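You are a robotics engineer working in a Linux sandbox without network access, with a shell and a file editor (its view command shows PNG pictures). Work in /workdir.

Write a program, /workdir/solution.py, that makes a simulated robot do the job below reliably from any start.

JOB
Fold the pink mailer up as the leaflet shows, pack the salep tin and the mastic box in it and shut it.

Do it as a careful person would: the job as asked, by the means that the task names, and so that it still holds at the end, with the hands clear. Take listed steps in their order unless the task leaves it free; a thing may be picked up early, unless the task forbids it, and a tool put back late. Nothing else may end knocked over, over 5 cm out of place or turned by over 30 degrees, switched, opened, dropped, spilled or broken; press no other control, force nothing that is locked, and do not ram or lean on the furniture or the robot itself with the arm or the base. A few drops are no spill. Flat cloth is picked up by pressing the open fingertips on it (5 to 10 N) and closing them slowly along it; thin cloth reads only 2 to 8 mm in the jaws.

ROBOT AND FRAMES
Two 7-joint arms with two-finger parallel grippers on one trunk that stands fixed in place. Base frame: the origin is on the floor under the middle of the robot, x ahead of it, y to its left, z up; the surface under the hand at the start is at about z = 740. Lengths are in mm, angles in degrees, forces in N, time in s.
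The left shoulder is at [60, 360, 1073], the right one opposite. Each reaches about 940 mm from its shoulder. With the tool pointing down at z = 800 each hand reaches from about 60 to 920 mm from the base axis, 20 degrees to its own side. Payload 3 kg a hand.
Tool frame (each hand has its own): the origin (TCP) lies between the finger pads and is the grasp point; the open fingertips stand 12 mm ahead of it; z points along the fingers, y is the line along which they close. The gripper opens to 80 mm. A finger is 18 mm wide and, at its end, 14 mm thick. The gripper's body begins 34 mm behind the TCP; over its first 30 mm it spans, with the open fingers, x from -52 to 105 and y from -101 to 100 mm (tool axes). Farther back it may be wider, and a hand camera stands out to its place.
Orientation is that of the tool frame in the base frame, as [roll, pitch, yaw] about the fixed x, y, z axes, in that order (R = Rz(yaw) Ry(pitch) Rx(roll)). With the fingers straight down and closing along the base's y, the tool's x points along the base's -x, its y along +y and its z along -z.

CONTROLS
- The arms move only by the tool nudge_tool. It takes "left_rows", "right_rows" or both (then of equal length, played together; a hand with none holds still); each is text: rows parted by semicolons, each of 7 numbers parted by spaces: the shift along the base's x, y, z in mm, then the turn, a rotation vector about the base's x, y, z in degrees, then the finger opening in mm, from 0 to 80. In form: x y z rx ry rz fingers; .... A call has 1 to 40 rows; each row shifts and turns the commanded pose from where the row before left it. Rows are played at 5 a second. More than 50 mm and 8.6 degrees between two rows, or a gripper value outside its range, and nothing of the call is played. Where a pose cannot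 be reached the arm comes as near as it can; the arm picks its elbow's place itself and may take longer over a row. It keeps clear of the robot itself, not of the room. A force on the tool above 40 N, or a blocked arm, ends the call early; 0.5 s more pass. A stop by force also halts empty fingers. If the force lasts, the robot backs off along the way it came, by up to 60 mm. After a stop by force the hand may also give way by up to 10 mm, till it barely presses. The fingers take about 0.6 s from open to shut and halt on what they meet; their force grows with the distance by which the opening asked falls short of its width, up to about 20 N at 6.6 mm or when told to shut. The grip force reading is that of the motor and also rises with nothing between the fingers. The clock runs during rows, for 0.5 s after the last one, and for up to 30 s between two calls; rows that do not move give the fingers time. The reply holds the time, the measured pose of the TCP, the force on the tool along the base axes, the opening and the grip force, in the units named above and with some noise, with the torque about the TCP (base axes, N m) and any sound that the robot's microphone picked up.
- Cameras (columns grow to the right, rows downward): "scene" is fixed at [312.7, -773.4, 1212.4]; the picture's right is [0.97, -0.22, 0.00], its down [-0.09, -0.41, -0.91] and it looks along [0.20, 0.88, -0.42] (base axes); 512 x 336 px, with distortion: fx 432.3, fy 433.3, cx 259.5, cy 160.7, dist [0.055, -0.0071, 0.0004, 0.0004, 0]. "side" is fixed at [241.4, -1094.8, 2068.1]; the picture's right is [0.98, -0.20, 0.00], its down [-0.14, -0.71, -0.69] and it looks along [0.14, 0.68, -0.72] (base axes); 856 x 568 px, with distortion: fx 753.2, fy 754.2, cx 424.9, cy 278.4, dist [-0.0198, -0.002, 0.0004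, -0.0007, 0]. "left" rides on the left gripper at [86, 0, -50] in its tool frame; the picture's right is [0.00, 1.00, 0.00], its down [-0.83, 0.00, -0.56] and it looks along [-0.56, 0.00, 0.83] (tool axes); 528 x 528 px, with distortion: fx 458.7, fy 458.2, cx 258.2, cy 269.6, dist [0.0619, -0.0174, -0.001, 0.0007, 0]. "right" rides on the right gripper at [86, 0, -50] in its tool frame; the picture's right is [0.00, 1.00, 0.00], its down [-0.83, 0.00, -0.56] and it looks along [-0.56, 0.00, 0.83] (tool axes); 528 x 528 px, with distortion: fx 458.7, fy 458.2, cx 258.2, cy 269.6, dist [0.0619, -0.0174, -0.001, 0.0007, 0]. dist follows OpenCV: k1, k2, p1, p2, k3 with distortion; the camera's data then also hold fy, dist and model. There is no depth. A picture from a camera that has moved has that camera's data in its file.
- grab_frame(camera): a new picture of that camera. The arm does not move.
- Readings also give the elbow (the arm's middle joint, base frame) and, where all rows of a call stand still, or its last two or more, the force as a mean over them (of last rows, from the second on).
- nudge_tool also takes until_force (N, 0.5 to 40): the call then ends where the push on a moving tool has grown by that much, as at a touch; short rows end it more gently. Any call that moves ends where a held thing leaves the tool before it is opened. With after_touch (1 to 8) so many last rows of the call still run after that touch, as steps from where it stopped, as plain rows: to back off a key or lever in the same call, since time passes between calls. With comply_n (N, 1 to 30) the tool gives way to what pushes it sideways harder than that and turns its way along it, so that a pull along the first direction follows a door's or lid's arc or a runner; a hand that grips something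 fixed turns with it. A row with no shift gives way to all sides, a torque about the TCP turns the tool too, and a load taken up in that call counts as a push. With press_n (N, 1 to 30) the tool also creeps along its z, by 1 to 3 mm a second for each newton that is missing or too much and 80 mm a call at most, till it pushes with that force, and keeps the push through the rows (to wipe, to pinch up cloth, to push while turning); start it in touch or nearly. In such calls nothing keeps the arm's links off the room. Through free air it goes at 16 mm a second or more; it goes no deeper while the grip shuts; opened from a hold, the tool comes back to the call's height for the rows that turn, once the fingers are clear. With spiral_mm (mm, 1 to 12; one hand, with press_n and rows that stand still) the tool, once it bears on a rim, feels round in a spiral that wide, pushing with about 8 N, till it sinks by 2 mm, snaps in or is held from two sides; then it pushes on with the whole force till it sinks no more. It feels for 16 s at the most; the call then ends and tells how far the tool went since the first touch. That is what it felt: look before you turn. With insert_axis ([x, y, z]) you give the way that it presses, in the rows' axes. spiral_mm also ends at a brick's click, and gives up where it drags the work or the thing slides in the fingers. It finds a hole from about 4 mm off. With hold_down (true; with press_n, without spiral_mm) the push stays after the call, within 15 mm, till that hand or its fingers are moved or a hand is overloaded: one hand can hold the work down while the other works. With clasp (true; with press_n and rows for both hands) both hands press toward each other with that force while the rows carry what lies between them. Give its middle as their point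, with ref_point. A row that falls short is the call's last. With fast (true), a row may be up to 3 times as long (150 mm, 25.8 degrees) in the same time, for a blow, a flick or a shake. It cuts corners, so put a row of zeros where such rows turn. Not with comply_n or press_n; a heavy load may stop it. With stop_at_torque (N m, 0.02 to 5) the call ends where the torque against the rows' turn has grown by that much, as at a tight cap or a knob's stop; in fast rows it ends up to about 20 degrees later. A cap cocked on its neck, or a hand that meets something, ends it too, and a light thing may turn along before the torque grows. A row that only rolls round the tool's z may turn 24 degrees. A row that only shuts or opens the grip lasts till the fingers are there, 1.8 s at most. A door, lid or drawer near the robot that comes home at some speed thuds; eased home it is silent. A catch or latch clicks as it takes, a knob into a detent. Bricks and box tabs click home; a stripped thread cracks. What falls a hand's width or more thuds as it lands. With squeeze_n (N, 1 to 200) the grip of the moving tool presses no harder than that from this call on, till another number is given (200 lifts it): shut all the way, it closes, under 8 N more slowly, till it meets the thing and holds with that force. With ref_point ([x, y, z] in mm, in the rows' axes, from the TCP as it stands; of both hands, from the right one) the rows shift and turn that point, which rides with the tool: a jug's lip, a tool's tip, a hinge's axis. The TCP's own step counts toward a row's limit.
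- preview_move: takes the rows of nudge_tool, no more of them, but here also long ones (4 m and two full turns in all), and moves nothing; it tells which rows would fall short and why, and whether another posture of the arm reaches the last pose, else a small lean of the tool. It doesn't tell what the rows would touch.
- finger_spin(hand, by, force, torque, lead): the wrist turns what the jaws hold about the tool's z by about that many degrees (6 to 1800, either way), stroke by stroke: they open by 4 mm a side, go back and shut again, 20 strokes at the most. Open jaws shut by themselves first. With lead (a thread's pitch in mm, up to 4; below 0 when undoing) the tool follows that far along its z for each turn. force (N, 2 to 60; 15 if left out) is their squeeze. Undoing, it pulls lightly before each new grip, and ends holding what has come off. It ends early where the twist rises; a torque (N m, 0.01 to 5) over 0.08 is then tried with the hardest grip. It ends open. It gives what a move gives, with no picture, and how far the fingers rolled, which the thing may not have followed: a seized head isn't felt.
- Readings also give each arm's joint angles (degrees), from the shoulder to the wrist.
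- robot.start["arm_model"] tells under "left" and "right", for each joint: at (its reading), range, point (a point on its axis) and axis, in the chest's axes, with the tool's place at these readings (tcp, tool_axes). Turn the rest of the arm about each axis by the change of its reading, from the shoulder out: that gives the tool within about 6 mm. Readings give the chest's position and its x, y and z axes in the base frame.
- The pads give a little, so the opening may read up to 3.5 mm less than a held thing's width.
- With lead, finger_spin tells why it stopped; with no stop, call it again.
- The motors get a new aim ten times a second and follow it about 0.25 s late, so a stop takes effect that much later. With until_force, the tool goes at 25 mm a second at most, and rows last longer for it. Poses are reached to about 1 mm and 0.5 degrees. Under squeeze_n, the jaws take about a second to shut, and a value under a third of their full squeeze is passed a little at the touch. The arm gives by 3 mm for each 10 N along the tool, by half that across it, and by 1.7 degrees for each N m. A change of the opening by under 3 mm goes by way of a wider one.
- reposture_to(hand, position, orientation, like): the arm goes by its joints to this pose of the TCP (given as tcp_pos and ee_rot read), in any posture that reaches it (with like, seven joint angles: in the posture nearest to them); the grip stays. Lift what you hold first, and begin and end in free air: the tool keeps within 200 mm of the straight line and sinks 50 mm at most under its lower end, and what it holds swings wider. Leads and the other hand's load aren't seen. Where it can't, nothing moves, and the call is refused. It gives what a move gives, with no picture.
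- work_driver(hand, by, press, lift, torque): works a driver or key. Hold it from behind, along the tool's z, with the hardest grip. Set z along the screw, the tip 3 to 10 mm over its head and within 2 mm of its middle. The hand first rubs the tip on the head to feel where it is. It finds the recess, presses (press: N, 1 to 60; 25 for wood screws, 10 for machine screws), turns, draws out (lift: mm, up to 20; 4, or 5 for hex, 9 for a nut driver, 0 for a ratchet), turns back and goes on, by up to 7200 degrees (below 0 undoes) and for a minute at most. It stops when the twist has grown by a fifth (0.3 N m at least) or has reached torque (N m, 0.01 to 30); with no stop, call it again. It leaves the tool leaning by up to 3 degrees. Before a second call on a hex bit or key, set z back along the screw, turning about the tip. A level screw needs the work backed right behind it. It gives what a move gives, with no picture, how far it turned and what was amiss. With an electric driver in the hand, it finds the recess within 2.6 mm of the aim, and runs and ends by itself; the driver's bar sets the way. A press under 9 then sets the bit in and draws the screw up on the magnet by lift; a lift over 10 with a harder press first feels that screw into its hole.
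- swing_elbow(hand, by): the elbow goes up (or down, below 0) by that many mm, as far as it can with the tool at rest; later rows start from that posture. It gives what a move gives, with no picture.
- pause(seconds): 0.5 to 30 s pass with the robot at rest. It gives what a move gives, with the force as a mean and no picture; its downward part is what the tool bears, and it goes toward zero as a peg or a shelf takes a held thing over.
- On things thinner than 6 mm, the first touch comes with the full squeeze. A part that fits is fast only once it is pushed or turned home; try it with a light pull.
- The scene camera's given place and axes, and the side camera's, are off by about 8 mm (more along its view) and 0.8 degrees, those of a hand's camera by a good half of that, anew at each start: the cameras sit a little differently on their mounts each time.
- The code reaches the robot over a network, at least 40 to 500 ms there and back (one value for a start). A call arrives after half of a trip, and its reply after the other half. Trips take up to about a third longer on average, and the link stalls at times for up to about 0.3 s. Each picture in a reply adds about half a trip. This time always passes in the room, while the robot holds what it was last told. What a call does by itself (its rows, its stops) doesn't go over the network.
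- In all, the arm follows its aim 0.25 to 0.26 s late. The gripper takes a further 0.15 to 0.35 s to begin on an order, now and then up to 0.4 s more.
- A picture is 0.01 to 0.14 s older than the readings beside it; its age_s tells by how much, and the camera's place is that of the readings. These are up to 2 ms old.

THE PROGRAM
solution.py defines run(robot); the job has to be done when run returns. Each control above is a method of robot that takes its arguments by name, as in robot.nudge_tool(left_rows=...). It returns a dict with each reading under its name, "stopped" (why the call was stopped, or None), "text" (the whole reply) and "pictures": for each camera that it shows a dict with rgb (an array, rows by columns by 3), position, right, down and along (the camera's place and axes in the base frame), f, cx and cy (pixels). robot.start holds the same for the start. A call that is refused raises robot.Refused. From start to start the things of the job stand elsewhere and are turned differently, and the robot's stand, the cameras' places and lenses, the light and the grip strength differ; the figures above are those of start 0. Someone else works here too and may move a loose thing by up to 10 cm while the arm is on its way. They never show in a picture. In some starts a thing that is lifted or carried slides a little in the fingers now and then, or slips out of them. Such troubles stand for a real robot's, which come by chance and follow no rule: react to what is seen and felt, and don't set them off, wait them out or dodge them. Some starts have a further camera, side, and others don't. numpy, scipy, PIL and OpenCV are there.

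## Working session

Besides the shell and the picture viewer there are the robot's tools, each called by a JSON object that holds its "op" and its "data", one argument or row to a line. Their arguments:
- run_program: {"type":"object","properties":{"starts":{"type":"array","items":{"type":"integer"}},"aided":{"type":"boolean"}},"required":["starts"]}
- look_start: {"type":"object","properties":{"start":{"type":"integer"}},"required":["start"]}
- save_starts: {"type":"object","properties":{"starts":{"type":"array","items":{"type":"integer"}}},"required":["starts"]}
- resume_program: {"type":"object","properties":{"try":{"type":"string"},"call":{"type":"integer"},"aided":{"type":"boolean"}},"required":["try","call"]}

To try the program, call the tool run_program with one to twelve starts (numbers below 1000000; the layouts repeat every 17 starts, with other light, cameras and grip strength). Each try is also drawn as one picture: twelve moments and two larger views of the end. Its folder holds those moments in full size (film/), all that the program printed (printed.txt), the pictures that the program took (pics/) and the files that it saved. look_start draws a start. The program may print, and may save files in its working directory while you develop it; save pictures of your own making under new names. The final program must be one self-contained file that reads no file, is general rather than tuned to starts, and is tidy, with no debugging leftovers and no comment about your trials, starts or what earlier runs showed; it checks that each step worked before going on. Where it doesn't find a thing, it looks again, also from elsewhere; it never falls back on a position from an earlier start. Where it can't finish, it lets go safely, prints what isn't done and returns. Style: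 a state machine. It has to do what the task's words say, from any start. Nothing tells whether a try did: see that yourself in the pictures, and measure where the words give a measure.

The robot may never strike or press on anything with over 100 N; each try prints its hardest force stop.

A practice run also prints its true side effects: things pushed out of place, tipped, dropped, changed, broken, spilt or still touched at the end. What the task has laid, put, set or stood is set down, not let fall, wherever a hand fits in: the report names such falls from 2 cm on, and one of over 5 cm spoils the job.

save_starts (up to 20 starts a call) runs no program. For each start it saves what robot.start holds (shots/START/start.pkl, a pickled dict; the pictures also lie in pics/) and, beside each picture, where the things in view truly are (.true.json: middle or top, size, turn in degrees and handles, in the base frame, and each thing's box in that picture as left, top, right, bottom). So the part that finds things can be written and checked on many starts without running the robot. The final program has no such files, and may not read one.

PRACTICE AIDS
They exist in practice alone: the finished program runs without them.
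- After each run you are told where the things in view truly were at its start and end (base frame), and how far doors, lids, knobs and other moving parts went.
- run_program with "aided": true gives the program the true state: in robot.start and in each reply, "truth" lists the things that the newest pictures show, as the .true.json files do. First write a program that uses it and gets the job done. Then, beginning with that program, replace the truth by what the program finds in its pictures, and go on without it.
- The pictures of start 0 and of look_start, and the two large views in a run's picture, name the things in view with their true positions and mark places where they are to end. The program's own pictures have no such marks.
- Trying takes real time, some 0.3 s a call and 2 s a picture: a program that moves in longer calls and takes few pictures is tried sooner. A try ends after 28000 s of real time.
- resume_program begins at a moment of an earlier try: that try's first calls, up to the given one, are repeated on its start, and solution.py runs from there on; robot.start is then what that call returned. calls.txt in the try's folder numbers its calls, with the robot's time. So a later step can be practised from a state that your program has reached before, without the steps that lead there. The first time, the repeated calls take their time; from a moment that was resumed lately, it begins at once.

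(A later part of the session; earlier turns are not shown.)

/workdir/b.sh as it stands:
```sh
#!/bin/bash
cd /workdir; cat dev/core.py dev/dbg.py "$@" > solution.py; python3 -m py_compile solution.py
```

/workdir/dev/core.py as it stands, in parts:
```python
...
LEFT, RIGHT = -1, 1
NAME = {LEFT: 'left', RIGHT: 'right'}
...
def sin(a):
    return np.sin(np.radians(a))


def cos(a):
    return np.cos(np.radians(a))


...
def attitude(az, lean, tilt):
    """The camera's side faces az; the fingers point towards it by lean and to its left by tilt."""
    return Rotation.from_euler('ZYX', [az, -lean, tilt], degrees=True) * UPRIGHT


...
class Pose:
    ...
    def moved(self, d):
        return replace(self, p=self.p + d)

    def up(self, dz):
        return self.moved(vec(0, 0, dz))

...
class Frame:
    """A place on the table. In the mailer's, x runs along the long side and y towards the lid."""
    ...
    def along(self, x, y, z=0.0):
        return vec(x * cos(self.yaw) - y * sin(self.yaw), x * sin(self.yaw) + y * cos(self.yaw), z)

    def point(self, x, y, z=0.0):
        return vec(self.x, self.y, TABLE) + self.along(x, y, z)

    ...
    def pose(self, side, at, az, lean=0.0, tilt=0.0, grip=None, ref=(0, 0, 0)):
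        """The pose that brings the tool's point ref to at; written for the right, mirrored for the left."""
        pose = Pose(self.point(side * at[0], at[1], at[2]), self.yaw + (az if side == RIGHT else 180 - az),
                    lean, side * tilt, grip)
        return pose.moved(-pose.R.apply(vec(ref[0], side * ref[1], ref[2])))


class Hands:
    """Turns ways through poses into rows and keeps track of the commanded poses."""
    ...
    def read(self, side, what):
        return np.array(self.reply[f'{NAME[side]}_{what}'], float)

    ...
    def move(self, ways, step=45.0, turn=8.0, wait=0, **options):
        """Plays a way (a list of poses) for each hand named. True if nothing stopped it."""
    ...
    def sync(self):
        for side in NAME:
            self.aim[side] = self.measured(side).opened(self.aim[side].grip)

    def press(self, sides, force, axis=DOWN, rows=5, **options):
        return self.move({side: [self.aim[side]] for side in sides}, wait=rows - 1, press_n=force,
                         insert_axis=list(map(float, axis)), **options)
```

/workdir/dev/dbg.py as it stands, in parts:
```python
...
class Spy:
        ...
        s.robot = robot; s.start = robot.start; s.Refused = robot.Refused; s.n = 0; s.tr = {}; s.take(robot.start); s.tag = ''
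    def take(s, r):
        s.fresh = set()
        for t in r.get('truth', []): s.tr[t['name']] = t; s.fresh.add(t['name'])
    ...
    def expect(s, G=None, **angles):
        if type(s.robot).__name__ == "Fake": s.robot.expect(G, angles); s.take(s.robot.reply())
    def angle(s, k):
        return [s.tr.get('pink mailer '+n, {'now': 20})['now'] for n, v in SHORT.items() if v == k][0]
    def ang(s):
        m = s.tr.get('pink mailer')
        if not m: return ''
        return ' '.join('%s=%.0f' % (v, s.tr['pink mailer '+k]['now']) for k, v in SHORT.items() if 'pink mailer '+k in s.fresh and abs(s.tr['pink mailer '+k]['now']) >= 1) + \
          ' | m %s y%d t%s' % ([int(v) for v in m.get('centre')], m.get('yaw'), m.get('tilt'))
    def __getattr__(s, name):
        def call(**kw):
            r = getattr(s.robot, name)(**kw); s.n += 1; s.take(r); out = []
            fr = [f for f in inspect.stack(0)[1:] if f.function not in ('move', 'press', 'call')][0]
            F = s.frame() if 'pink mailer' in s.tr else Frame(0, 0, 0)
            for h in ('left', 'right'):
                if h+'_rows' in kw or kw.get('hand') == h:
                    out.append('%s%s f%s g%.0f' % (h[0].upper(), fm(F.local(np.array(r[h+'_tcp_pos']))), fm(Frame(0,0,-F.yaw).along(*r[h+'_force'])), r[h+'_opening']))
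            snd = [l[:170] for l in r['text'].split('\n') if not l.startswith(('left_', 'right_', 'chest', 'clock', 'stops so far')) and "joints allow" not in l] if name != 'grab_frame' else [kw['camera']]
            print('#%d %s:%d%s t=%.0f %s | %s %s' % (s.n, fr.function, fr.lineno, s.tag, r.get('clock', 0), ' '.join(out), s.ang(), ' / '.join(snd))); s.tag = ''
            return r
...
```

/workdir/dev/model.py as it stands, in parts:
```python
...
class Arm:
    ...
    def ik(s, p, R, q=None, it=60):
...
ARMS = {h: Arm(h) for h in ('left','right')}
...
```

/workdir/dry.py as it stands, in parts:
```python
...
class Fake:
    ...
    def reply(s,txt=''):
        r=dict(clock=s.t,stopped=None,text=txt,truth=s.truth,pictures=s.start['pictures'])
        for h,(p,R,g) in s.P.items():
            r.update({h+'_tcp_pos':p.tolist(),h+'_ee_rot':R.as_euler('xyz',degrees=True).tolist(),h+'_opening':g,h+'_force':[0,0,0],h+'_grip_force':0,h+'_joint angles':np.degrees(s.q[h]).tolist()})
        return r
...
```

```bash
cd /workdir && python3 - <<'E'
s=open('dev/dbg.py').read()
s=s.replace("""            print('#%d %s:%d%s t""","""            s.log('#%d %s:%d%s t""")
s=s.replace("""    def take(s, r):""","""    def log(s, *a):
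        if type(s.robot).__name__ == 'Fake': print(*a)
        else:
            with open('log.txt', 'a') as f: print(*a, file=f)
    def take(s, r):""")
s=s.replace("""f.function not in ('move', 'press', 'call')""","""f.function not in ('move', 'press', 'call', 'both', '<lambda>')""")
s=s.replace("""' | m %s y%d t%s' % ([int(v) for v in m.get('centre')], m.get('yaw'), m.get('tilt'))""","""' | m %d %d %d y%d t%s' % (*m.get('centre'), m.get('yaw'), m.get('tilt'))""")
open('dev/dbg.py','w').write(s)
E
cat > dev/s3.py <<'E'
INNER = (-9, 0, 12.4)
def ramp(G, side, crease, th, r, lean=30, grip=30, y=0):
    """finger pose for a flap at th: the upper front edge r from the crease, or its face at the flap's edge"""
    return G.pose(side, (crease+r*cos(th)+1.5*sin(th), y, 1.5+r*sin(th)-1.5*cos(th)), 0, -lean, grip=grip, ref=INNER)

def run(robot):
    spy = Spy(robot); H = Hands(spy)
    k = int(round(robot.start['pictures']['scene']['f']*10)) % 3
    force, rows = ((20, 8), (14, 8), (25, 12))[k]; spy.log('variant', force, rows)
    def frame():
        F = spy.frame(); return Frame(F.x, F.y, F.yaw+90)
    G = frame()
    edge = {LEFT: 114.2, RIGHT: 275.5}; rad = {LEFT: 57.6, RIGHT: 51.3}
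    at = lambda z: {s: [G.pose(s, (edge[s]+6, 0, z), 0, 1, grip=30, ref=INNER)] for s in NAME}
    H.move(at(110)); H.sync()
    H.move(at(25), wait=1); H.move(at(3), step=6)
    H.press(NAME, 2, rows=6)
    H.move({s: [H.aim[s]] for s in NAME}, wait=7, press_n=force, clasp=True)
    H.move({s: [H.aim[s].moved(G.along(s*(rad[s]*(cos(t)-1)+1.5*sin(t)), 0, rad[s]*sin(t)+1.5*(1-cos(t)))) for t in np.linspace(0, 60, rows+1)[1:]] for s in NAME}, press_n=force, clasp=True)
    H.move({s: [H.aim[s].moved(G.along(s*40, 0, 0))] for s in NAME}, step=12)
    H.sync(); spy.expect(F=27, T=27)
    if spy.angle('F') < 15: return
    G = frame()
    hold = lambda z: G.pose(RIGHT, (45, 0, z), 0, -25, grip=70, ref=(9, 0, 12.4))
    low = lambda x, z: G.pose(LEFT, (x, 0, z), 0, -30, grip=30, ref=INNER)
    H.move({RIGHT: [H.aim[RIGHT].up(40), hold(80), hold(25)], LEFT: [low(125, 60), low(122, 30)]}, wait=1)
    H.move({RIGHT: [hold(6)], LEFT: [low(118, 13)]}, step=6)
    H.press([RIGHT], 15, hold_down=True)
    P = lambda t: ramp(G, LEFT, 56.6, t, np.interp(t, (60, 165), (47, 40)))
    H.move({LEFT: [low(104, 16), low(97, 24), low(89, 33), P(60)]}, step=6)
    H.move({LEFT: [H.aim[LEFT]]}, wait=5)
    H.move({LEFT: [P(70), P(80), P(90)]})
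    H.move({LEFT: [H.aim[LEFT]]}, wait=5)
    H.move({LEFT: [P(75), P(60), low(100, 30)]}, step=10)
    H.move({LEFT: [P(60), P(75), P(90)]}, step=10)
    H.move({LEFT: [H.aim[LEFT]]}, wait=39)
    H.move({LEFT: [H.aim[LEFT]]}, wait=39)
    H.move({LEFT: [P(75), P(60), low(100, 30)]}, step=10)
    H.move({LEFT: [P(t) for t in range(60, 121, 10)]})
    H.move({LEFT: [H.aim[LEFT]]}, wait=5)
    H.move({RIGHT: [H.aim[RIGHT].moved(G.along(10, 0, 20)), H.aim[RIGHT].moved(G.along(120, 0, 60))]})
    H.move({LEFT: [P(t) for t in range(130, 151, 10)]})
    H.move({LEFT: [H.aim[LEFT]]}, wait=5)
    H.move({LEFT: [H.aim[LEFT].moved(G.along(12, 0, -12))]}, step=5)
    H.move({LEFT: [H.aim[LEFT].up(-9)]}, step=3)
    H.move({LEFT: [H.aim[LEFT]]}, wait=5)
    H.move({LEFT: [P(t) for t in range(150, 89, -15)]+[P(90).moved(G.along(-15, 0, 30))]}, step=12)
    spy.expect(F=90)
    F = spy.frame(); G = frame()
    # pinch and bend the far ear backwards
    pin = lambda z, g: Pose(F.point(50, -56.6, z), F.yaw, grip=g)
    H.move({LEFT: [pin(100, 50), pin(45, 50)]}, step=25); H.move({LEFT: [pin(45, 0)]}, wait=4)
    ear = lambda x, y, z=45: Pose(F.point(x, y, z), F.yaw+180, grip=0)
    H.move({RIGHT: [ear(-125, -20, 120), ear(-125, -30)]}, step=30)
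    for p in ((-125, -55), (-118, -70), (-108, -85), (-95, -90)):
        H.move({RIGHT: [ear(*p)]}, step=5, wait=3)
    H.move({RIGHT: [ear(-130, -50), ear(-140, -30), ear(-140, -30, 120)]}, step=15)
    H.move({LEFT: [pin(45, 50)]}, wait=3); H.move({LEFT: [pin(120, 50)]})
    # push the wall flat again
    G = frame()
    H.move({RIGHT: [hold(90), hold(25)]}, wait=1); H.move({RIGHT: [hold(6)]}, step=6); H.press([RIGHT], 15, hold_down=True)
    back = lambda t: G.pose(LEFT, (56.6+48*cos(t)-1.5*sin(t), 0, 1.5+48*sin(t)+1.5*cos(t)), 0, -10, grip=30, ref=(9, 0, 12.4))
    H.move({LEFT: [back(100).up(50), back(100)]}, step=25)
    for t in (60, 30, 5):
        H.move({LEFT: [back(a) for a in np.linspace(90, t, 8)]}, wait=3)
        H.move({LEFT: [back(a) for a in np.linspace(t, 100, 6)]}, step=15)
E
./b.sh dev/s3.py; for s in 15 2; do echo $s; python3 dry.py $s | grep -E "GAP|UNREACH|\.j[0-9]|table|Error" | sed 's/t=.*| m/ /' | cut -c1-200; done
```

```text
15
#9 run:214   599 77 741 y180 t0 l.cam-table 8@3
#11 run:217   599 77 741 y180 t0 l.cam-table 9@0
#25 run:231   599 77 741 y180 t0 l.cam-table 6@3; l.cam-F 5@3
#26 run:232   599 77 741 y180 t0 l.cam-table -3@2
#27 run:233   599 77 741 y180 t0 l.cam-table -3@0
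#28 run:234   599 77 741 y180 t0 l.cam-table 4@0
#31 run:241   599 77 741 y180 t0 GAP -31 l.bump/r.fore@17; UNREACH r 147 22@17; r.j2=99@17
#32 run:243   599 77 741 y180 t0 GAP -46 l.bump/r.fore@7; UNREACH r 139 16@7; r.j2=99@7
#33 run:243   599 77 741 y180 t0 GAP -35 l.l6/r.l6@3; UNREACH r 276 5@6
#34 run:243   599 77 741 y180 t0 GAP -67 r.fore/l.bump@6; UNREACH r 148 26@3; r.j2=99@6
#35 run:243   599 77 741 y180 t0 GAP -58 r.l6/l.l7@3; UNREACH r 306 3@5
#36 run:244   599 77 741 y180 t0 GAP -87 l.l7/r.l6@0; UNREACH r 296 68@3; r.j2=99@0
#37 run:245   599 77 741 y180 t0 GAP 3 r.l6/l.l7@3
#38 run:245   599 77 741 y180 t0 GAP -24 l.bump/r.fore@1
#39 run:248   599 77 741 y180 t0 GAP -5 l.slab/r.slab@12; UNREACH r 185 35@6; r.j4=6@3
#40 run:248   599 77 741 y180 t0 GAP 10 l.slab/r.fore@3; UNREACH r 106 73@0; r.j2=99@0
#41 run:248   599 77 741 y180 t0 GAP 10 l.slab/r.fore@4; UNREACH r 101 72@4; r.j2=99@0
#42 run:250   599 77 741 y180 t0 GAP 5 r.l6/l.block@12
#43 run:252   599 77 741 y180 t0 GAP 26 l.block/r.l6@0
#44 run:253   599 77 741 y180 t0 GAP 19 l.block/r.block@5
#45 run:252   599 77 741 y180 t0 GAP 26 l.block/r.l6@0
#46 run:253   599 77 741 y180 t0 GAP 19 l.block/r.block@5
#47 run:252   599 77 741 y180 t0 GAP 26 l.block/r.l6@0
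#48 run:253   599 77 741 y180 t0 GAP 19 l.block/r.block@10
2
#9 run:214   635 32 741 y173 t0 l.cam-table 8@3
#11 run:217   635 32 741 y173 t0 l.cam-table 9@0
#25 run:231   635 32 741 y173 t0 l.cam-table 6@3; l.cam-F 5@3
#26 run:232   635 32 741 y173 t0 l.cam-table -3@2
#27 run:233   635 32 741 y173 t0 l.cam-table -3@0
#28 run:234   635 32 741 y173 t0 l.cam-table 4@0
#31 run:241   635 32 741 y173 t0 GAP -9 l.bump/r.fore@17; UNREACH r 47 6@17; r.j4=14@17
#32 run:243   635 32 741 y173 t0 GAP -19 l.l6/r.l6@6; UNREACH r 106 0@7
#33 run:243   635 32 741 y173 t0 GAP -46 l.bump/r.fore@0; UNREACH r 136 15@0; r.j2=99@0
#34 run:243   635 32 741 y173 t0 GAP -51 r.l6/l.l7@6; UNREACH r 124 20@6; r.j2=91@6
#35 run:243   635 32 741 y173 t0 GAP -32 l.l6/r.l6@0; UNREACH r 182 0@3
#36 run:244   635 32 741 y173 t0 GAP -47 l.l6/r.l6@0; UNREACH r 207 26@9; r.j2=99@3
#37 run:245   635 32 741 y173 t0 GAP 14 l.l7/r.l6@3
#38 run:245   635 32 741 y173 t0 GAP -16 l.bump/r.fore@1
#39 run:248   635 32 741 y173 t0 GAP -17 l.bump/r.fore@0; UNREACH r 185 36@6; r.j4=6@0
#40 run:248   635 32 741 y173 t0 GAP 10 l.slab/r.fore@3; UNREACH r 107 74@0; r.j2=99@0
#41 run:248   635 32 741 y173 t0 GAP 10 l.slab/r.fore@4; UNREACH r 102 73@4; r.j2=99@0
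#42 run:250   635 32 741 y173 t0 GAP 2 r.l6/l.block@12
#43 run:252   635 32 741 y173 t0 GAP 23 l.block/r.l6@0
#44 run:253   635 32 741 y173 t0 GAP 17 l.block/r.l6@5
#45 run:252   635 32 741 y173 t0 GAP 23 l.block/r.l6@0
#46 run:253   635 32 741 y173 t0 GAP 17 l.block/r.l6@5
#47 run:252   635 32 741 y173 t0 GAP 23 l.block/r.l6@0
#48 run:253   635 32 741 y173 t0 GAP 17 l.block/r.l6@10
```

```bash
cd /workdir && python3 - <<'E'
s=open('dev/s3.py').read()
s=s.replace("Pose(F.point(50, -56.6, z), F.yaw, grip=g)","Pose(F.point(-50, -56.6, z), F.yaw+180, grip=g)")
s=s.replace("Pose(F.point(x, y, z), F.yaw+180, grip=0)","Pose(F.point(-x, y, z), F.yaw, grip=0)")
s=s.replace("""    H.move({LEFT: [H.aim[LEFT].moved(G.along(12, 0, -12))]}, step=5)
    H.move({LEFT: [H.aim[LEFT].up(-9)]}, step=3)
""","""    down = lambda z: G.pose(LEFT, (14, 0, z), 0, -12, grip=30, ref=(9, 0, 12.4))
    H.move({LEFT: [down(14)]}, step=5)
    H.move({LEFT: [down(8)]}, step=3)
    H.move({LEFT: [down(4)]}, step=2)
""")
s=s.replace("""    H.move({RIGHT: [hold(90), hold(25)]}, wait=1); H.move({RIGHT: [hold(6)]}, step=6); H.press([RIGHT], 15, hold_down=True)
    back""","""    hold = lambda z: G.pose(RIGHT, (62, 0, z), 0, -25, grip=70, ref=(9, 0, 12.4))
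    H.move({RIGHT: [hold(120).moved(G.along(60, 0, 0)), hold(25)]}, wait=1); H.move({RIGHT: [hold(6)]}, step=6); H.press([RIGHT], 15, hold_down=True)
    back""")
s=s.replace("H.move({LEFT: [pin(120, 50)]})","H.move({LEFT: [pin(120, 50), pin(120, 50).moved(G.along(-80, 0, 0))]})")
open('dev/s3.py','w').write(s)
E
./b.sh dev/s3.py; for s in 15 2; do echo $s; python3 dry.py $s | grep -E "GAP|UNREACH|\.j[0-9]|table|Error" | sed 's/t=.*| m/ /' | cut -c1-200; done
```

```text
15
#9 run:214   599 77 741 y180 t0 l.cam-table 8@3
#11 run:217   599 77 741 y180 t0 l.cam-table 9@0
#32 run:243   599 77 741 y180 t0 GAP -15 l.l6/r.l6@17
#33 run:245   599 77 741 y180 t0 GAP -36 r.l7/l.fore@7
#34 run:245   599 77 741 y180 t0 GAP -51 r.l7/l.fore@6
#35 run:245   599 77 741 y180 t0 GAP -69 r.l7/l.fore@6
#36 run:245   599 77 741 y180 t0 GAP -80 r.l7/l.fore@5
#37 run:246   599 77 741 y180 t0 GAP -68 r.l7/l.fore@0
#38 run:247   599 77 741 y180 t0 GAP -14 r.l6/l.fore@3
#39 run:247   599 77 741 y180 t0 GAP -12 r.l6/l.fore@0
2
#9 run:214   635 32 741 y173 t0 l.cam-table 8@3
#11 run:217   635 32 741 y173 t0 l.cam-table 9@0
#32 run:243   635 32 741 y173 t0 GAP -27 r.l7/l.fore@17
#33 run:245   635 32 741 y173 t0 GAP -50 r.l7/l.fore@7
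#34 run:245   635 32 741 y173 t0 GAP -66 r.l7/l.fore@6
#35 run:245   635 32 741 y173 t0 GAP -84 r.l7/l.fore@6
#36 run:245   635 32 741 y173 t0 GAP -94 r.l7/l.fore@5
#37 run:246   635 32 741 y173 t0 GAP -81 r.l7/l.fore@0
#38 run:247   635 32 741 y173 t0 GAP -26 r.l6/l.fore@3
#39 run:247   635 32 741 y173 t0 GAP -26 r.l6/l.fore@0
```

```bash
cd /workdir && python3 - <<'E'
s=open('dev/s3.py').read()
a=s.index("    # pinch and bend"); b=s.index("    # push the wall")
blk=s[a:b].replace('LEFT','XX').replace('RIGHT','LEFT').replace('XX','RIGHT').replace('G.along(-80, 0, 0)','G.along(120, 0, 0)')
blk=blk.replace("    H.move({RIGHT: [pin(100","    H.move({LEFT: [H.aim[LEFT].moved(G.along(-150, -100, 60))]})\n    H.move({RIGHT: [pin(100")
s=s[:a]+blk+s[b:]
open('dev/s3.py','w').write(s)
E
./b.sh dev/s3.py; for s in 15 2; do echo $s; python3 dry.py $s | grep -E "GAP|UNREACH|\.j[0-9]|table|Error" | sed 's/t=.*| m/ /' | cut -c1-200; done
```

```text
15
#9 run:214   599 77 741 y180 t0 l.cam-table 8@3
#11 run:217   599 77 741 y180 t0 l.cam-table 9@0
#33 run:244   599 77 741 y180 t0 GAP -19 l.l6/r.fore@15
#34 run:246   599 77 741 y180 t0 GAP -13 l.l6/r.l6@0
#35 run:246   599 77 741 y180 t0 GAP -8 l.l6/r.l6@0
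#36 run:246   599 77 741 y180 t0 GAP -7 l.l6/r.l6@0
#37 run:246   599 77 741 y180 t0 GAP -11 l.l6/r.l6@5
#38 run:247   599 77 741 y180 t0 GAP -27 l.bump/r.fore@10
#39 run:248   599 77 741 y180 t0 GAP -27 l.bump/r.fore@3
#40 run:248   599 77 741 y180 t0 GAP -6 l.l6/r.fore@0
#41 run:252   599 77 741 y180 t0 GAP 3 l.slab/r.l6@18
#42 run:252   599 77 741 y180 t0 GAP -1 l.slab/r.l6@3
#43 run:252   599 77 741 y180 t0 GAP -1 l.slab/r.l6@0
#44 run:254   599 77 741 y180 t0 GAP 0 l.slab/r.l6@0
2
#9 run:214   635 32 741 y173 t0 l.cam-table 8@3
#11 run:217   635 32 741 y173 t0 l.cam-table 9@0
#33 run:244   635 32 741 y173 t0 GAP -14 l.l6/r.fore@15
#34 run:246   635 32 741 y173 t0 GAP -12 l.l6/r.l6@0
#35 run:246   635 32 741 y173 t0 GAP -6 l.l6/r.l6@0
#36 run:246   635 32 741 y173 t0 GAP -5 l.l6/r.l6@0
#37 run:246   635 32 741 y173 t0 GAP -9 l.l6/r.l6@5
#38 run:247   635 32 741 y173 t0 GAP -24 l.bump/r.fore@10
#39 run:248   635 32 741 y173 t0 GAP -24 l.bump/r.fore@3
#40 run:248   635 32 741 y173 t0 GAP -1 l.l6/r.fore@0
#41 run:252   635 32 741 y173 t0 GAP 4 l.slab/r.l6@18
#42 run:252   635 32 741 y173 t0 GAP -0 l.slab/r.l6@3
#43 run:252   635 32 741 y173 t0 GAP -0 l.slab/r.l6@0
#44 run:254   635 32 741 y173 t0 GAP 1 r.l6/l.slab@0
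```

```bash
cd /workdir && python3 - <<'E'
s=open('dev/s3.py').read()
a=s.index("    # pinch and bend"); b=s.index("    back = lambda")
s=s[:a]+"""    hold = lambda z: G.pose(RIGHT, (62, 0, z), 0, -25, grip=70, ref=(9, 0, 12.4))
    pin = lambda t, z, g: Pose(F.point(85+35*cos(t), -56.6+35*sin(t), z), F.yaw+t, grip=g)
    H.move({LEFT: [H.aim[LEFT].up(60), pin(0, 110, 50), pin(0, 45, 50)]}, step=25)
    H.move({RIGHT: [hold(120).moved(G.along(60, 0, 0)), hold(25)]}, wait=1); H.move({RIGHT: [hold(6)]}, step=6); H.press([RIGHT], 15, hold_down=True)
    H.move({LEFT: [pin(0, 45, 0)]}, wait=4)
    for t in (-15, -30, -50, -70):
        H.move({LEFT: [pin(t+8, 45, 0), pin(t, 45, 0)]}, wait=3)
        spy.log(H.read(LEFT, 'wrist_torque'))
    H.move({LEFT: [pin(-70, 45, 70)]}, wait=3); H.move({LEFT: [pin(-70, 110, 70)]})
"""+s[b:]
open('dev/s3.py','w').write(s)
E
./b.sh dev/s3.py; for s in 15 2; do echo $s; python3 dry.py $s | grep -E "GAP|UNREACH|\.j[0-9]|table|Error" | sed 's/t=.*| m/ /' | cut -c1-200; done
```

```text
15
#9 run:214   599 77 741 y180 t0 l.cam-table 8@3
#11 run:217   599 77 741 y180 t0 l.cam-table 9@0
#31 run:242   599 77 741 y180 t0 GAP 10 r.slab/l.slab@5
#32 run:242   599 77 741 y180 t0 GAP 11 l.slab/r.slab@0
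#33 run:242   599 77 741 y180 t0 GAP 17 l.slab/r.slab@0
#34 run:243   599 77 741 y180 t0 GAP 17 l.slab/r.slab@0
#35 run:245   599 77 741 y180 t0 GAP 22 l.slab/r.slab@0
2
#9 run:214   635 32 741 y173 t0 l.cam-table 8@3
#11 run:217   635 32 741 y173 t0 l.cam-table 9@0
#31 run:242   635 32 741 y173 t0 GAP 10 r.slab/l.slab@5
#32 run:242   635 32 741 y173 t0 GAP 11 l.slab/r.slab@0
#33 run:242   635 32 741 y173 t0 GAP 17 l.slab/r.slab@0
#34 run:243   635 32 741 y173 t0 GAP 17 l.slab/r.slab@0
#35 run:245   635 32 741 y173 t0 GAP 22 l.slab/r.slab@0Traceback (most recent call last):
  File "/workdir/dry.py", line 52, in <module>
    runpy.run_path('solution.py')['run'](Fake(int(sys.argv[1])))
    ~~~~~~~~~~~~~~~~~~~~~~~~~~~~~~~~~~~~^^^^^^^^^^^^^^^^^^^^^^^^
  File "solution.py", line 246, in run
    spy.log(H.read(LEFT, 'wrist_torque'))
            ~~~~~~^^^^^^^^^^^^^^^^^^^^^^
  File "solution.py", line 92, in read
    return np.array(self.reply[f'{NAME[side]}_{what}'], float)
                    ~~~~~~~~~~^^^^^^^^^^^^^^^^^^^^^^^^
KeyError: 'left_wrist_torque'
Traceback (most recent call last):
  File "/workdir/dry.py", line 52, in <module>
    runpy.run_path('solution.py')['run'](Fake(int(sys.argv[1])))
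    ~~~~~~~~~~~~~~~~~~~~~~~~~~~~~~~~~~~~^^^^^^^^^^^^^^^^^^^^^^^^
  File "solution.py", line 246, in run
    spy.log(H.read(LEFT, 'wrist_torque'))
            ~~~~~~^^^^^^^^^^^^^^^^^^^^^^
  File "solution.py", line 92, in read
    return np.array(self.reply[f'{NAME[side]}_{what}'], float)
                    ~~~~~~~~~~^^^^^^^^^^^^^^^^^^^^^^^^
KeyError: 'left_wrist_torque'
```

```bash
cd /workdir && sed -i "s/h+'_grip_force':0,/h+'_grip_force':0,h+'_wrist_torque':[0,0,0],/" dry.py && sed -i 's/G.pose(RIGHT, (62, 0, z), 0, -25, grip=70/G.pose(RIGHT, (66, 30, z), 0, -25, grip=70/' dev/s3.py && cat > d.sh <<'E'
#!/bin/bash
for s in "$@"; do echo "== $s"; python3 dry.py $s 2>&1 | grep -E "GAP|UNREACH|\.j[0-9]|table|Error|line |\.[a-z0-9]+-[A-Za-z]+ " | sed 's/t=.*| m [^y]*y[-0-9]* t[^ ]*/ /' | cut -c1-200; done
E
chmod +x d.sh; ./b.sh dev/s3.py; ./d.sh 15 2
```

```text
== 15
#9 run:214   l.cam-table 8@3
#11 run:217   l.cam-table 9@0
== 2
#9 run:214   l.cam-table 8@3
#11 run:217   l.cam-table 9@0
```

{"op": "run_program", "data": {
  "starts": [15,2,32],
  "aided": true
}}

```text
start 15: the program ran to its end; ended at 14 s after 7 calls; force stops 1, the hardest at 40 N; side effects: none; picture: runs/025_start15/film.png
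truly, at the start (base frame, mm): pink mailer middle [599.0, 77.0, 741.0], turned 180.0 degrees; salep tin middle [537.0, 322.0, 748.0], turned 17.0 degrees; pink mailer inside top [599.0, 73.0, 743.0], turned 180.0 degrees; mastic box middle [590.0, -238.0, 748.0], turned 162.0 degrees; pink mailer tuck flap middle [598.0, -173.0, 741.0], turned to -0.0 degrees (shut 90.0, open 0.0); pink mailer lid middle [598.0, -93.0, 741.0], turned to -0.0 degrees (shut 90.0, open 0.0); pink mailer right lid wing middle [500.0, -93.0, 741.0], turned to 0.0 degrees (shut 90.0, open 0.0); pink mailer back wall middle [599.0, -9.0, 741.0], turned to -0.0 degrees (shut 90.0, open 0.0); pink mailer left lid wing middle [697.0, -94.0, 741.0], turned to 0.0 degrees (shut 90.0, open 0.0); pink mailer right front ear middle [489.0, 161.0, 741.0], turned to -0.0 degrees (shut 90.0, open 0.0); pink mailer right back ear middle [489.0, -7.0, 741.0], turned to 0.0 degrees (shut 90.0, open 0.0); pink mailer front wall middle [599.0, 162.0, 741.0], turned to 0.0 degrees (shut 90.0, open 0.0); pink mailer left back ear middle [709.0, -8.0, 741.0], turned to 0.0 degrees (shut 90.0, open 0.0); pink mailer right outer wall middle [482.0, 77.0, 741.0], turned to -0.0 degrees (shut 90.0, open 0.0); pink mailer right wall top middle [449.0, 77.0, 741.0], turned to 0.0 degrees (shut 90.0, open 0.0); pink mailer right inner wall middle [417.0, 77.0, 741.0], turned to 0.0 degrees (shut 90.0, open 0.0)
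truly, at the end (base frame, mm): pink mailer middle [598.0, 61.0, 742.0], turned 180.0 degrees; salep tin middle [537.0, 322.0, 748.0], turned 17.0 degrees; pink mailer inside top [598.0, 57.0, 743.0], turned 180.0 degrees; mastic box middle [595.0, -242.0, 748.0], turned 178.0 degrees; pink mailer front wall middle [599.0, 146.0, 742.0], turned to -0.0 degrees (shut 90.0, open 0.0); pink mailer tuck flap middle [597.0, -189.0, 742.0], turned to -0.0 degrees (shut 90.0, open 0.0); pink mailer lid middle [597.0, -109.0, 742.0], turned to 0.0 degrees (shut 90.0, open 0.0); pink mailer left front ear middle [708.0, 144.0, 742.0], turned to 0.0 degrees (shut 90.0, open 0.0); pink mailer right front ear middle [489.0, 145.0, 742.0], turned to 0.0 degrees (shut 90.0, open 0.0); pink mailer left lid wing middle [695.0, -110.0, 742.0], turned to 0.0 degrees (shut 90.0, open 0.0); pink mailer right lid wing middle [499.0, -109.0, 742.0], turned to 0.0 degrees (shut 90.0, open 0.0); pink mailer back wall middle [598.0, -25.0, 741.0], turned to 0.0 degrees (shut 90.0, open 0.0); pink mailer left outer wall middle [716.0, 60.0, 742.0], turned to 0.0 degrees (shut 90.0, open 0.0); pink mailer right outer wall middle [481.0, 61.0, 742.0], turned to 0.0 degrees (shut 90.0, open 0.0); pink mailer left wall top middle [748.0, 60.0, 742.0], turned to -0.0 degrees (shut 90.0, open 0.0); pink mailer right wall top middle [448.0, 62.0, 742.0], turned to -0.0 degrees (shut 90.0, open 0.0)
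truly, parts that move: pink mailer tuck flap turns from 90 (shut) to 0 (open) degrees: -0 at the start, -0 to -0 on the way, -0 at the end; pink mailer lid turns from 90 (shut) to 0 (open) degrees: -0 at the start, -0 to -0 on the way, 0 at the end; pink mailer right lid wing turns from 90 (shut) to 0 (open) degrees: 0 at the start, 0 to 0 on the way, 0 at the end; pink mailer back wall turns from 90 (shut) to 0 (open) degrees: -0 at the start, -0 to -0 on the way, 0 at the end; pink mailer left lid wing turns from 90 (shut) to 0 (open) degrees: 0 at the start, 0 to 0 on the way, 0 at the end; pink mailer right front ear turns from 90 (shut) to 0 (open) degrees: -0 at the start, -0 to -0 on the way, 0 at the end; pink mailer right back ear turns from 90 (shut) to 0 (open) degrees: 0 at the start, 0 to 0 on the way, 0 at the end; pink mailer front wall turns from 90 (shut) to 0 (open) degrees: 0 at the start, 0 to 0 on the way, -0 at the end

start 2: the program ran to its end; ended at 126 s after 47 calls; force stops 0; side effects: parcel back is still touched; picture: runs/025_start2/film.png
truly, at the start (base frame, mm): pink mailer middle [635.0, 32.0, 741.0], turned 173.0 degrees; salep tin middle [743.0, 387.0, 748.0], turned 138.0 degrees; pink mailer inside top [635.0, 29.0, 743.0], turned 173.0 degrees; mastic box middle [591.0, -413.0, 748.0], turned -172.0 degrees; pink mailer tuck flap middle [605.0, -215.0, 741.0], turned to -0.0 degrees (shut 90.0, open 0.0); pink mailer lid middle [615.0, -136.0, 741.0], turned to -0.0 degrees (shut 90.0, open 0.0); pink mailer left lid wing middle [712.0, -149.0, 741.0], turned to 0.0 degrees (shut 90.0, open 0.0); pink mailer right lid wing middle [517.0, -125.0, 741.0], turned to 0.0 degrees (shut 90.0, open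 0.0); pink mailer back wall middle [625.0, -53.0, 741.0], turned to -0.0 degrees (shut 90.0, open 0.0); pink mailer left back ear middle [734.0, -64.0, 741.0], turned to 0.0 degrees (shut 90.0, open 0.0); pink mailer right back ear middle [516.0, -38.0, 741.0], turned to 0.0 degrees (shut 90.0, open 0.0); pink mailer right front ear middle [536.0, 129.0, 741.0], turned to -0.0 degrees (shut 90.0, open 0.0); pink mailer front wall middle [645.0, 117.0, 741.0], turned to 0.0 degrees (shut 90.0, open 0.0); pink mailer left outer wall middle [752.0, 18.0, 741.0], turned to -0.0 degrees (shut 90.0, open 0.0); pink mailer left wall top middle [784.0, 14.0, 741.0], turned to 0.0 degrees (shut 90.0, open 0.0); pink mailer right outer wall middle [518.0, 47.0, 741.0], turned to -0.0 degrees (shut 90.0, open 0.0)
truly, at the end (base frame, mm): pink mailer middle [628.0, -31.0, 742.0], turned 173.0 degrees; salep tin middle [743.0, 387.0, 748.0], turned 138.0 degrees; pink mailer inside top [627.0, -35.0, 743.0], turned 173.0 degrees; mastic box middle [591.0, -413.0, 748.0], turned -172.0 degrees; pink mailer back wall middle [617.0, -116.0, 741.0], turned to 0.0 degrees (shut 90.0, open 0.0); pink mailer front wall middle [638.0, 51.0, 754.0], turned to 26.2 degrees (shut 90.0, open 0.0); pink mailer left back ear middle [726.0, -128.0, 742.0], turned to 0.1 degrees (shut 90.0, open 0.0); pink mailer left outer wall middle [744.0, -45.0, 742.0], turned to 0.4 degrees (shut 90.0, open 0.0); pink mailer lid middle [607.0, -199.0, 742.0], turned to 0.1 degrees (shut 90.0, open 0.0); pink mailer right front ear middle [529.0, 64.0, 753.0], turned to -2.4 degrees (shut 90.0, open 0.0); pink mailer left lid wing middle [705.0, -212.0, 742.0], turned to 0.0 degrees (shut 90.0, open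 0.0); pink mailer left front ear middle [747.0, 37.0, 754.0], turned to 0.0 degrees (shut 90.0, open 0.0); pink mailer left wall top middle [777.0, -49.0, 742.0], turned to 0.0 degrees (shut 90.0, open 0.0); pink mailer right outer wall middle [511.0, -16.0, 742.0], turned to 0.3 degrees (shut 90.0, open 0.0); pink mailer right back ear middle [509.0, -101.0, 742.0], turned to 0.1 degrees (shut 90.0, open 0.0); pink mailer left inner wall middle [808.0, -53.0, 742.0], turned to 0.0 degrees (shut 90.0, open 0.0)
truly, parts that move: pink mailer tuck flap turns from 90 (shut) to 0 (open) degrees: -0 at the start, -0 to 1.1 on the way, 1.1 at the end; pink mailer lid turns from 90 (shut) to 0 (open) degrees: -0 at the start, -0 to 0.2 on the way, 0.1 at the end; pink mailer left lid wing turns from 90 (shut) to 0 (open) degrees: 0 at the start, 0 to 0 on the way, 0 at the end; pink mailer right lid wing turns from 90 (shut) to 0 (open) degrees: 0 at the start, 0 to 0.1 on the way, 0.1 at the end; pink mailer back wall turns from 90 (shut) to 0 (open) degrees: -0 at the start, -0 to 4.5 on the way, 0 at the end; pink mailer left back ear turns from 90 (shut) to 0 (open) degrees: 0 at the start, 0 to 0.2 on the way, 0.1 at the end; pink mailer right back ear turns from 90 (shut) to 0 (open) degrees: 0 at the start, 0 to 0.1 on the way, 0.1 at the end; pink mailer right front ear turns from 90 (shut) to 0 (open) degrees: -0 at the start, -69.6 to 0.1 on the way, -2.4 at the end

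start 32: the program ran to its end; ended at 13 s after 7 calls; force stops 1, the hardest at 40 N; side effects: none; picture: runs/025_start32/film.png
truly, at the start (base frame, mm): pink mailer middle [599.0, 77.0, 741.0], turned 180.0 degrees; salep tin middle [537.0, 321.0, 748.0], turned 17.0 degrees; pink mailer inside top [599.0, 73.0, 743.0], turned 180.0 degrees; mastic box middle [590.0, -238.0, 748.0], turned 161.0 degrees; pink mailer front wall middle [599.0, 162.0, 741.0], turned to 0.0 degrees (shut 90.0, open 0.0); pink mailer right front ear middle [490.0, 161.0, 741.0], turned to -0.0 degrees (shut 90.0, open 0.0); pink mailer tuck flap middle [598.0, -173.0, 741.0], turned to -0.0 degrees (shut 90.0, open 0.0); pink mailer left front ear middle [709.0, 160.0, 741.0], turned to -0.0 degrees (shut 90.0, open 0.0); pink mailer right lid wing middle [500.0, -93.0, 741.0], turned to 0.0 degrees (shut 90.0, open 0.0); pink mailer lid middle [598.0, -93.0, 741.0], turned to -0.0 degrees (shut 90.0, open 0.0); pink mailer right back ear middle [489.0, -7.0, 741.0], turned to 0.0 degrees (shut 90.0, open 0.0); pink mailer back wall middle [599.0, -9.0, 741.0], turned to -0.0 degrees (shut 90.0, open 0.0); pink mailer right outer wall middle [482.0, 77.0, 741.0], turned to -0.0 degrees (shut 90.0, open 0.0); pink mailer left lid wing middle [697.0, -94.0, 741.0], turned to 0.0 degrees (shut 90.0, open 0.0); pink mailer right wall top middle [449.0, 77.0, 741.0], turned to 0.0 degrees (shut 90.0, open 0.0); pink mailer left outer wall middle [717.0, 76.0, 741.0], turned to -0.0 degrees (shut 90.0, open 0.0)
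truly, at the end (base frame, mm): pink mailer middle [599.0, 66.0, 742.0], turned 180.0 degrees; salep tin middle [537.0, 321.0, 748.0], turned 17.0 degrees; pink mailer inside top [598.0, 62.0, 743.0], turned 180.0 degrees; mastic box middle [593.0, -240.0, 748.0], turned 172.0 degrees; pink mailer front wall middle [599.0, 151.0, 742.0], turned to -0.0 degrees (shut 90.0, open 0.0); pink mailer tuck flap middle [597.0, -183.0, 742.0], turned to 0.0 degrees (shut 90.0, open 0.0); pink mailer lid middle [598.0, -103.0, 742.0], turned to 0.0 degrees (shut 90.0, open 0.0); pink mailer right front ear middle [489.0, 151.0, 742.0], turned to 0.0 degrees (shut 90.0, open 0.0); pink mailer left front ear middle [709.0, 150.0, 742.0], turned to 0.0 degrees (shut 90.0, open 0.0); pink mailer left lid wing middle [696.0, -105.0, 742.0], turned to 0.0 degrees (shut 90.0, open 0.0); pink mailer right lid wing middle [499.0, -104.0, 742.0], turned to 0.0 degrees (shut 90.0, open 0.0); pink mailer right outer wall middle [481.0, 67.0, 742.0], turned to 0.0 degrees (shut 90.0, open 0.0); pink mailer left outer wall middle [716.0, 66.0, 742.0], turned to 0.0 degrees (shut 90.0, open 0.0); pink mailer back wall middle [598.0, -19.0, 742.0], turned to 0.0 degrees (shut 90.0, open 0.0); pink mailer right wall top middle [449.0, 67.0, 742.0], turned to 0.0 degrees (shut 90.0, open 0.0); pink mailer left wall top middle [748.0, 66.0, 742.0], turned to -0.0 degrees (shut 90.0, open 0.0)
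truly, parts that move: pink mailer front wall turns from 90 (shut) to 0 (open) degrees: 0 at the start, 0 to 0 on the way, -0 at the end; pink mailer right front ear turns from 90 (shut) to 0 (open) degrees: -0 at the start, -0 to -0 on the way, 0 at the end; pink mailer tuck flap turns from 90 (shut) to 0 (open) degrees: -0 at the start, -0 to -0 on the way, 0 at the end; pink mailer left front ear turns from 90 (shut) to 0 (open) degrees: -0 at the start, -0 to -0 on the way, 0 at the end; pink mailer right lid wing turns from 90 (shut) to 0 (open) degrees: 0 at the start, 0 to 0 on the way, 0 at the end; pink mailer lid turns from 90 (shut) to 0 (open) degrees: -0 at the start, -0 to -0 on the way, 0 at the end; pink mailer right back ear turns from 90 (shut) to 0 (open) degrees: 0 at the start, 0 to 0 on the way, 0 at the end; pink mailer back wall turns from 90 (shut) to 0 (open) degrees: -0 at the start, -0 to -0 on the way, 0 at the end
```

```bash
cd /workdir && ls runs/025_start15 && for d in runs/025*; do echo $d; head -10 $(find $d -name log.txt) | cut -c1-200 | sed -n '1p;7,9p'; done
```

```text
calls.txt
film
film.png
log.txt
pics
printed.txt
solution.py
runs/025_start15
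variant 14 8
#6 run:206 t=12 L[-0.2 -51.5 63.9] f[0.8 0.0 -0.2] g30 R[-1.7 183.8 71.1] f[-0.6 0.2 -1.4] g30 |  | m 598 61 742 y180 t0 
#7 run:207 t=14 L[-0.3 -91.2 64.3] f[-0.3 -1.2 0.2] g30 R[-1.3 223.6 71.1] f[-0.6 -1.3 0.8] g30 |  | m 598 61 742 y180 t0 
runs/025_start2
variant 14 8
#6 run:206 t=14 L[0.4 -86.6 61.3] f[0.4 1.3 0.3] g30 R[-0.9 284.9 57.1] f[-0.1 -1.2 0.6] g30 | F=20 B=1 T=1 | m 637 48 744 y173 t2 
#7 run:207 t=16 L[0.2 -126.2 61.5] f[0.8 0.3 -0.1] g30 R[-0.5 325.4 58.1] f[0.8 -0.3 -0.2] g30 | F=19 T=1 | m 637 49 742 y173 t0 
#8 run:213 t=19 L[1.2 -135.6 34.5] f[-0.1 -0.2 0.5] g30 R[0.2 43.1 38.5] f[-0.1 -0.7 0.2] g70 | F=19 | m 637 49 742 y173 t0 
runs/025_start32
variant 14 8
#6 run:206 t=12 L[0.6 -53.2 65.1] f[0.1 -0.4 -0.3] g30 R[-1.6 196.5 72.7] f[-0.2 -0.6 -1.6] g30 |  | m 599 66 742 y180 t0 
#7 run:207 t=13 L[1.2 -93.5 64.7] f[-0.3 -1.1 -0.7] g30 R[-2.5 236.1 73.2] f[0.4 -0.5 0.3] g30 |  | m 599 66 742 y180 t0 
```

```bash
cd /workdir && head -6 runs/025_start15/log.txt | cut -c1-220; cut -c1-190 runs/025_start2/log.txt | sed 's/ run:/ /'
```

```text
variant 14 8
#1 run:202 t=3 L[0.4 -128.1 122.0] f[-0.4 -0.3 0.3] g30 R[-0.7 290.2 123.1] f[-0.5 0.4 -0.4] g30 |  | m 599 77 741 y180 t0 
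#2 run:203 t=4 L[0.0 -129.0 38.0] f[0.4 -0.1 0.1] g30 R[0.7 290.6 36.8] f[-0.1 -0.4 -0.5] g30 |  | m 599 77 741 y180 t0 
#3 run:203 t=6 L[0.5 -129.0 16.0] f[0.6 0.5 -0.5] g30 R[-0.2 290.5 29.0] f[9.2 5.0 30.3] g31 |  | m 599 77 741 y180 t0 
#4 run:204 t=8 L[-0.1 -128.9 12.3] f[2.3 -1.1 5.5] g31 R[0.7 289.6 29.5] f[-0.0 0.1 0.8] g30 |  | m 599 77 741 y180 t0 
#5 run:205 t=10 L[0.5 -123.5 12.6] f[0.0 -0.1 -0.1] g30 R[-1.8 254.6 28.0] f[0.5 0.0 0.3] g30 |  | m 598 62 742 y180 t0 stopped in row 8 (left hand): the force on the tool passed its limit at 40 N (the readings are from 
variant 14 8
#1 202 t=3 L[0.2 -129.9 121.6] f[0.3 0.8 0.1] g30 R[1.6 289.9 123.9] f[0.8 0.3 0.9] g30 |  | m 635 32 741 y173 t0 
#2 203 t=5 L[-0.0 -129.0 38.5] f[-0.3 0.1 0.4] g30 R[-0.6 292.0 35.8] f[-0.1 -0.4 -0.5] g30 |  | m 635 32 741 y173 t0 
#3 203 t=7 L[-0.7 -128.7 16.4] f[0.1 -1.3 -1.0] g30 R[-1.1 290.9 14.0] f[0.0 -0.3 0.5] g30 |  | m 635 32 741 y173 t0 
#4 204 t=9 L[-0.5 -128.6 12.5] f[0.2 0.7 2.2] g30 R[-1.3 290.9 12.5] f[0.7 1.4 2.2] g30 |  | m 635 32 741 y173 t0 
#5 205 t=12 L[-0.9 -122.6 12.6] f[1.8 -14.7 3.6] g30 R[-1.3 284.5 12.5] f[1.8 15.3 3.9] g30 |  | m 635 32 742 y173 t0 
#6 206 t=14 L[0.4 -86.6 61.3] f[0.4 1.3 0.3] g30 R[-0.9 284.9 57.1] f[-0.1 -1.2 0.6] g30 | F=20 B=1 T=1 | m 637 48 744 y173 t2 
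#7 207 t=16 L[0.2 -126.2 61.5] f[0.8 0.3 -0.1] g30 R[-0.5 325.4 58.1] f[0.8 -0.3 -0.2] g30 | F=19 T=1 | m 637 49 742 y173 t0 
#8 213 t=19 L[1.2 -135.6 34.5] f[-0.1 -0.2 0.5] g30 R[0.2 43.1 38.5] f[-0.1 -0.7 0.2] g70 | F=19 | m 637 49 742 y173 t0 
#9 214 t=21 L[-0.0 -131.6 18.7] f[0.4 -0.2 -0.9] g30 R[-0.9 43.4 19.1] f[0.2 0.7 -0.6] g70 | F=19 | m 637 49 742 y173 t0 
#10 215 t=23 R[-1.6 43.4 17.5] f[3.0 3.5 13.5] g70 | F=19 | m 637 49 741 y173 t0 
#11 217 t=26 L[-0.8 -98.8 48.5] f[-0.4 -5.2 0.9] g30 | F=54 B=2 | m 637 49 743 y173 t1 
#12 218 t=28 L[-0.8 -97.9 47.9] f[-1.1 -4.0 -0.3] g30 | F=55 B=1 | m 637 49 743 y173 t1 
#13 219 t=30 L[0.1 -76.5 52.2] f[-0.1 -5.1 0.1] g30 | F=78 B=4 | m 637 48 746 y173 t4 
#14 220 t=32 L[0.1 -76.2 52.3] f[0.1 -4.8 -0.3] g30 | F=78 B=4 | m 637 48 746 y173 t5 
#15 221 t=34 L[-0.8 -115.2 35.9] f[-0.7 0.6 0.2] g30 | F=42 | m 637 49 741 y173 t0 
#16 222 t=37 L[0.0 -74.6 53.3] f[0.2 -3.6 0.3] g30 | F=85 | m 637 49 742 y173 t1 
#17 223 t=46 L[-0.2 -74.5 53.3] f[0.5 -4.7 -0.8] g30 | F=85 | m 637 49 742 y173 t1 
#18 224 t=55 L[-0.3 -74.5 53.4] f[1.0 -3.3 -0.5] g30 | F=85 | m 637 49 742 y173 t1 
#19 225 t=58 L[0.1 -114.2 36.5] f[-0.1 -0.6 -0.3] g30 | F=49 | m 637 49 741 y173 t0 
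#20 226 t=60 L[-1.1 -51.9 47.7] f[1.1 -1.2 3.5] g30 | F=116 | m 637 49 741 y173 t0 
#21 227 t=62 L[-1.2 -51.7 47.5] f[0.6 -2.3 3.9] g30 | F=117 | m 637 49 741 y173 t0 
#22 228 t=65 R[-3.7 124.9 70.6] f[0.2 -0.1 0.2] g70 | F=65 T=1 | m 632 11 742 y173 t0 
#23 229 t=66 L[-0.6 -83.4 29.7] f[0.2 0.3 -0.2] g30 | F=64 T=1 | m 631 3 742 y173 t0 
#24 230 t=69 L[-0.5 -83.4 29.9] f[0.7 -0.0 -0.5] g30 | F=64 T=1 | m 631 3 742 y173 t0 
#25 232 t=71 L[-1.0 -89.2 27.5] f[-0.2 -1.0 -0.4] g30 | F=64 | m 627 -30 742 y173 t0 
#26 233 t=72 L[-1.0 -88.7 21.5] f[0.2 0.1 -0.5] g30 | F=64 | m 627 -30 742 y173 t0 
#27 234 t=74 L[-0.4 -89.8 16.6] f[0.6 0.6 0.4] g30 | F=63 | m 627 -31 741 y173 t0 
#28 235 t=76 L[-0.4 -89.7 16.6] f[1.0 -0.1 1.0] g30 | F=63 | m 627 -31 741 y173 t0 
#29 236 t=79 L[-1.3 -169.8 81.6] f[-0.4 -0.6 0.1] g30 | F=63 T=1 | m 627 -31 741 y173 t0 
#30 241 t=84 L[120.2 -58.3 43.7] f[0.6 0.5 -0.4] g50 | F=63 | m 627 -31 741 y173 t0 
#31 242 t=87 R[-31.5 64.3 34.1] f[0.1 -0.2 0.4] g70 | F=63 | m 627 -31 741 y173 t0 
#32 242 t=89 R[-31.1 64.6 17.6] f[2.4 0.9 7.9] g70 | F=63 | m 627 -31 741 y173 t0 
#33 242 t=90 R[-31.1 64.6 17.5] f[5.8 1.9 14.1] g70 | F=63 | m 627 -31 742 y173 t0 
#34 243 t=93 L[120.7 -57.9 44.2] f[-1.0 3.3 0.5] g3 | F=89 | m 627 -31 742 y173 t0 
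#35 245 t=95 L[119.3 -66.9 43.8] f[-1.0 -1.0 2.3] g3 | F=89 rfe=-15 | m 627 -31 741 y173 t0 
[-0.09  0.05  0.  ]
#36 245 t=97 L[116.0 -75.5 44.7] f[-3.0 3.6 0.0] g3 | F=89 rfe=-30 | m 627 -31 742 y173 t1 
[-0.17  0.04  0.01]
#37 245 t=100 L[107.8 -84.8 44.5] f[-2.6 1.1 0.0] g3 | F=89 rfe=-50 | m 627 -31 742 y173 t0 
[-0.15  0.03  0.09]
#38 245 t=102 L[97.0 -91.1 44.2] f[-2.2 0.7 0.9] g3 | F=89 rfe=-70 | m 627 -31 742 y173 t0 
[-0.11  0.02  0.14]
#39 247 t=104 L[97.0 -90.8 44.4] f[0.1 0.0 0.1] g70 | F=72 B=2 rfe=-38 | m 627 -31 743 y173 t2 
#40 247 t=106 L[98.4 -92.1 110.0] f[-0.4 -0.0 -0.1] g70 | F=72 B=2 rfe=-38 | m 627 -31 743 y173 t2 
#41 249 t=108 L[-0.2 -41.1 61.6] f[0.1 -0.3 0.0] g30 | F=72 B=2 rfe=-38 | m 627 -31 743 y173 t2 
#42 251 t=111 L[1.4 -74.3 57.4] f[0.9 0.9 -0.1] g30 | F=52 B=3 rfe=-18 | m 628 -31 744 y173 t3 
#43 252 t=114 L[0.8 -41.6 61.7] f[0.2 0.4 0.1] g30 | F=52 B=3 rfe=-18 | m 628 -31 744 y173 t3 
#44 251 t=117 L[0.6 -90.9 40.2] f[-0.6 1.1 1.6] g30 | F=30 rfe=-3 | m 628 -31 741 y173 t0 
#45 252 t=119 L[0.5 -41.5 61.1] f[0.5 -0.3 0.2] g30 | F=49 rfe=-6 | m 628 -31 742 y173 t0 
#46 251 t=122 L[1.3 -99.5 21.2] f[-0.6 -0.1 0.6] g30 | F=6 | m 628 -31 741 y173 t0 
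#47 252 t=125 L[1.6 -41.9 61.6] f[-0.1 -0.1 0.0] g30 | F=26 rfe=-2 | m 628 -31 742 y173 t0 
```

```bash
cd /workdir && cat > t7.py <<'E'
import sys; sys.path.insert(0,'dev')
from model import *
from core import attitude
print(np.round(np.degrees(ARMS['left'].rng)).tolist())
for p in ((520,100,785),(520,-50,785),(400,0,785),(650,100,785),(700,-50,755)):
  for lean in (0,-25):
    out=[]
    q0=ARMS['left'].ik(np.array(p,float),attitude(90,lean,0).as_matrix())[0]
    for d in (-1,1):
        q=q0; az=90
        while abs(az-90)<260:
            q,ep,er=ARMS['left'].ik(np.array(p,float),attitude(az+5*d,lean,0).as_matrix(),q)
            mg=np.degrees(np.minimum(q-ARMS['left'].rng[:,0],ARMS['left'].rng[:,1]-q))
            if ep>1 or er>.5 or mg.min()<5: break
            az+=5*d
        out.append((az,int(mg.argmin()+1)))
    print(p,lean,out)
E
python3 t7.py
```

```text
[[-164.0, 164.0], [-99.0, 99.0], [-164.0, 164.0], [6.0, 174.0], [-164.0, 164.0], [-33.0, 179.0], [-209.0, 119.0]]
(520, 100, 785) 0 [(-55, 7), (260, 7)]
(520, 100, 785) -25 [(-75, 7), (185, 6)]
(520, -50, 785) 0 [(-70, 7), (245, 7)]
(520, -50, 785) -25 [(-80, 7), (205, 7)]
(400, 0, 785) 0 [(-75, 7), (240, 7)]
(400, 0, 785) -25 [(-95, 7), (170, 6)]
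(650, 100, 785) 0 [(-50, 7), (265, 7)]
(650, 100, 785) -25 [(-60, 7), (230, 7)]
(700, -50, 755) 0 [(-55, 7), (260, 7)]
(700, -50, 755) -25 [(35, 4), (240, 7)]
```

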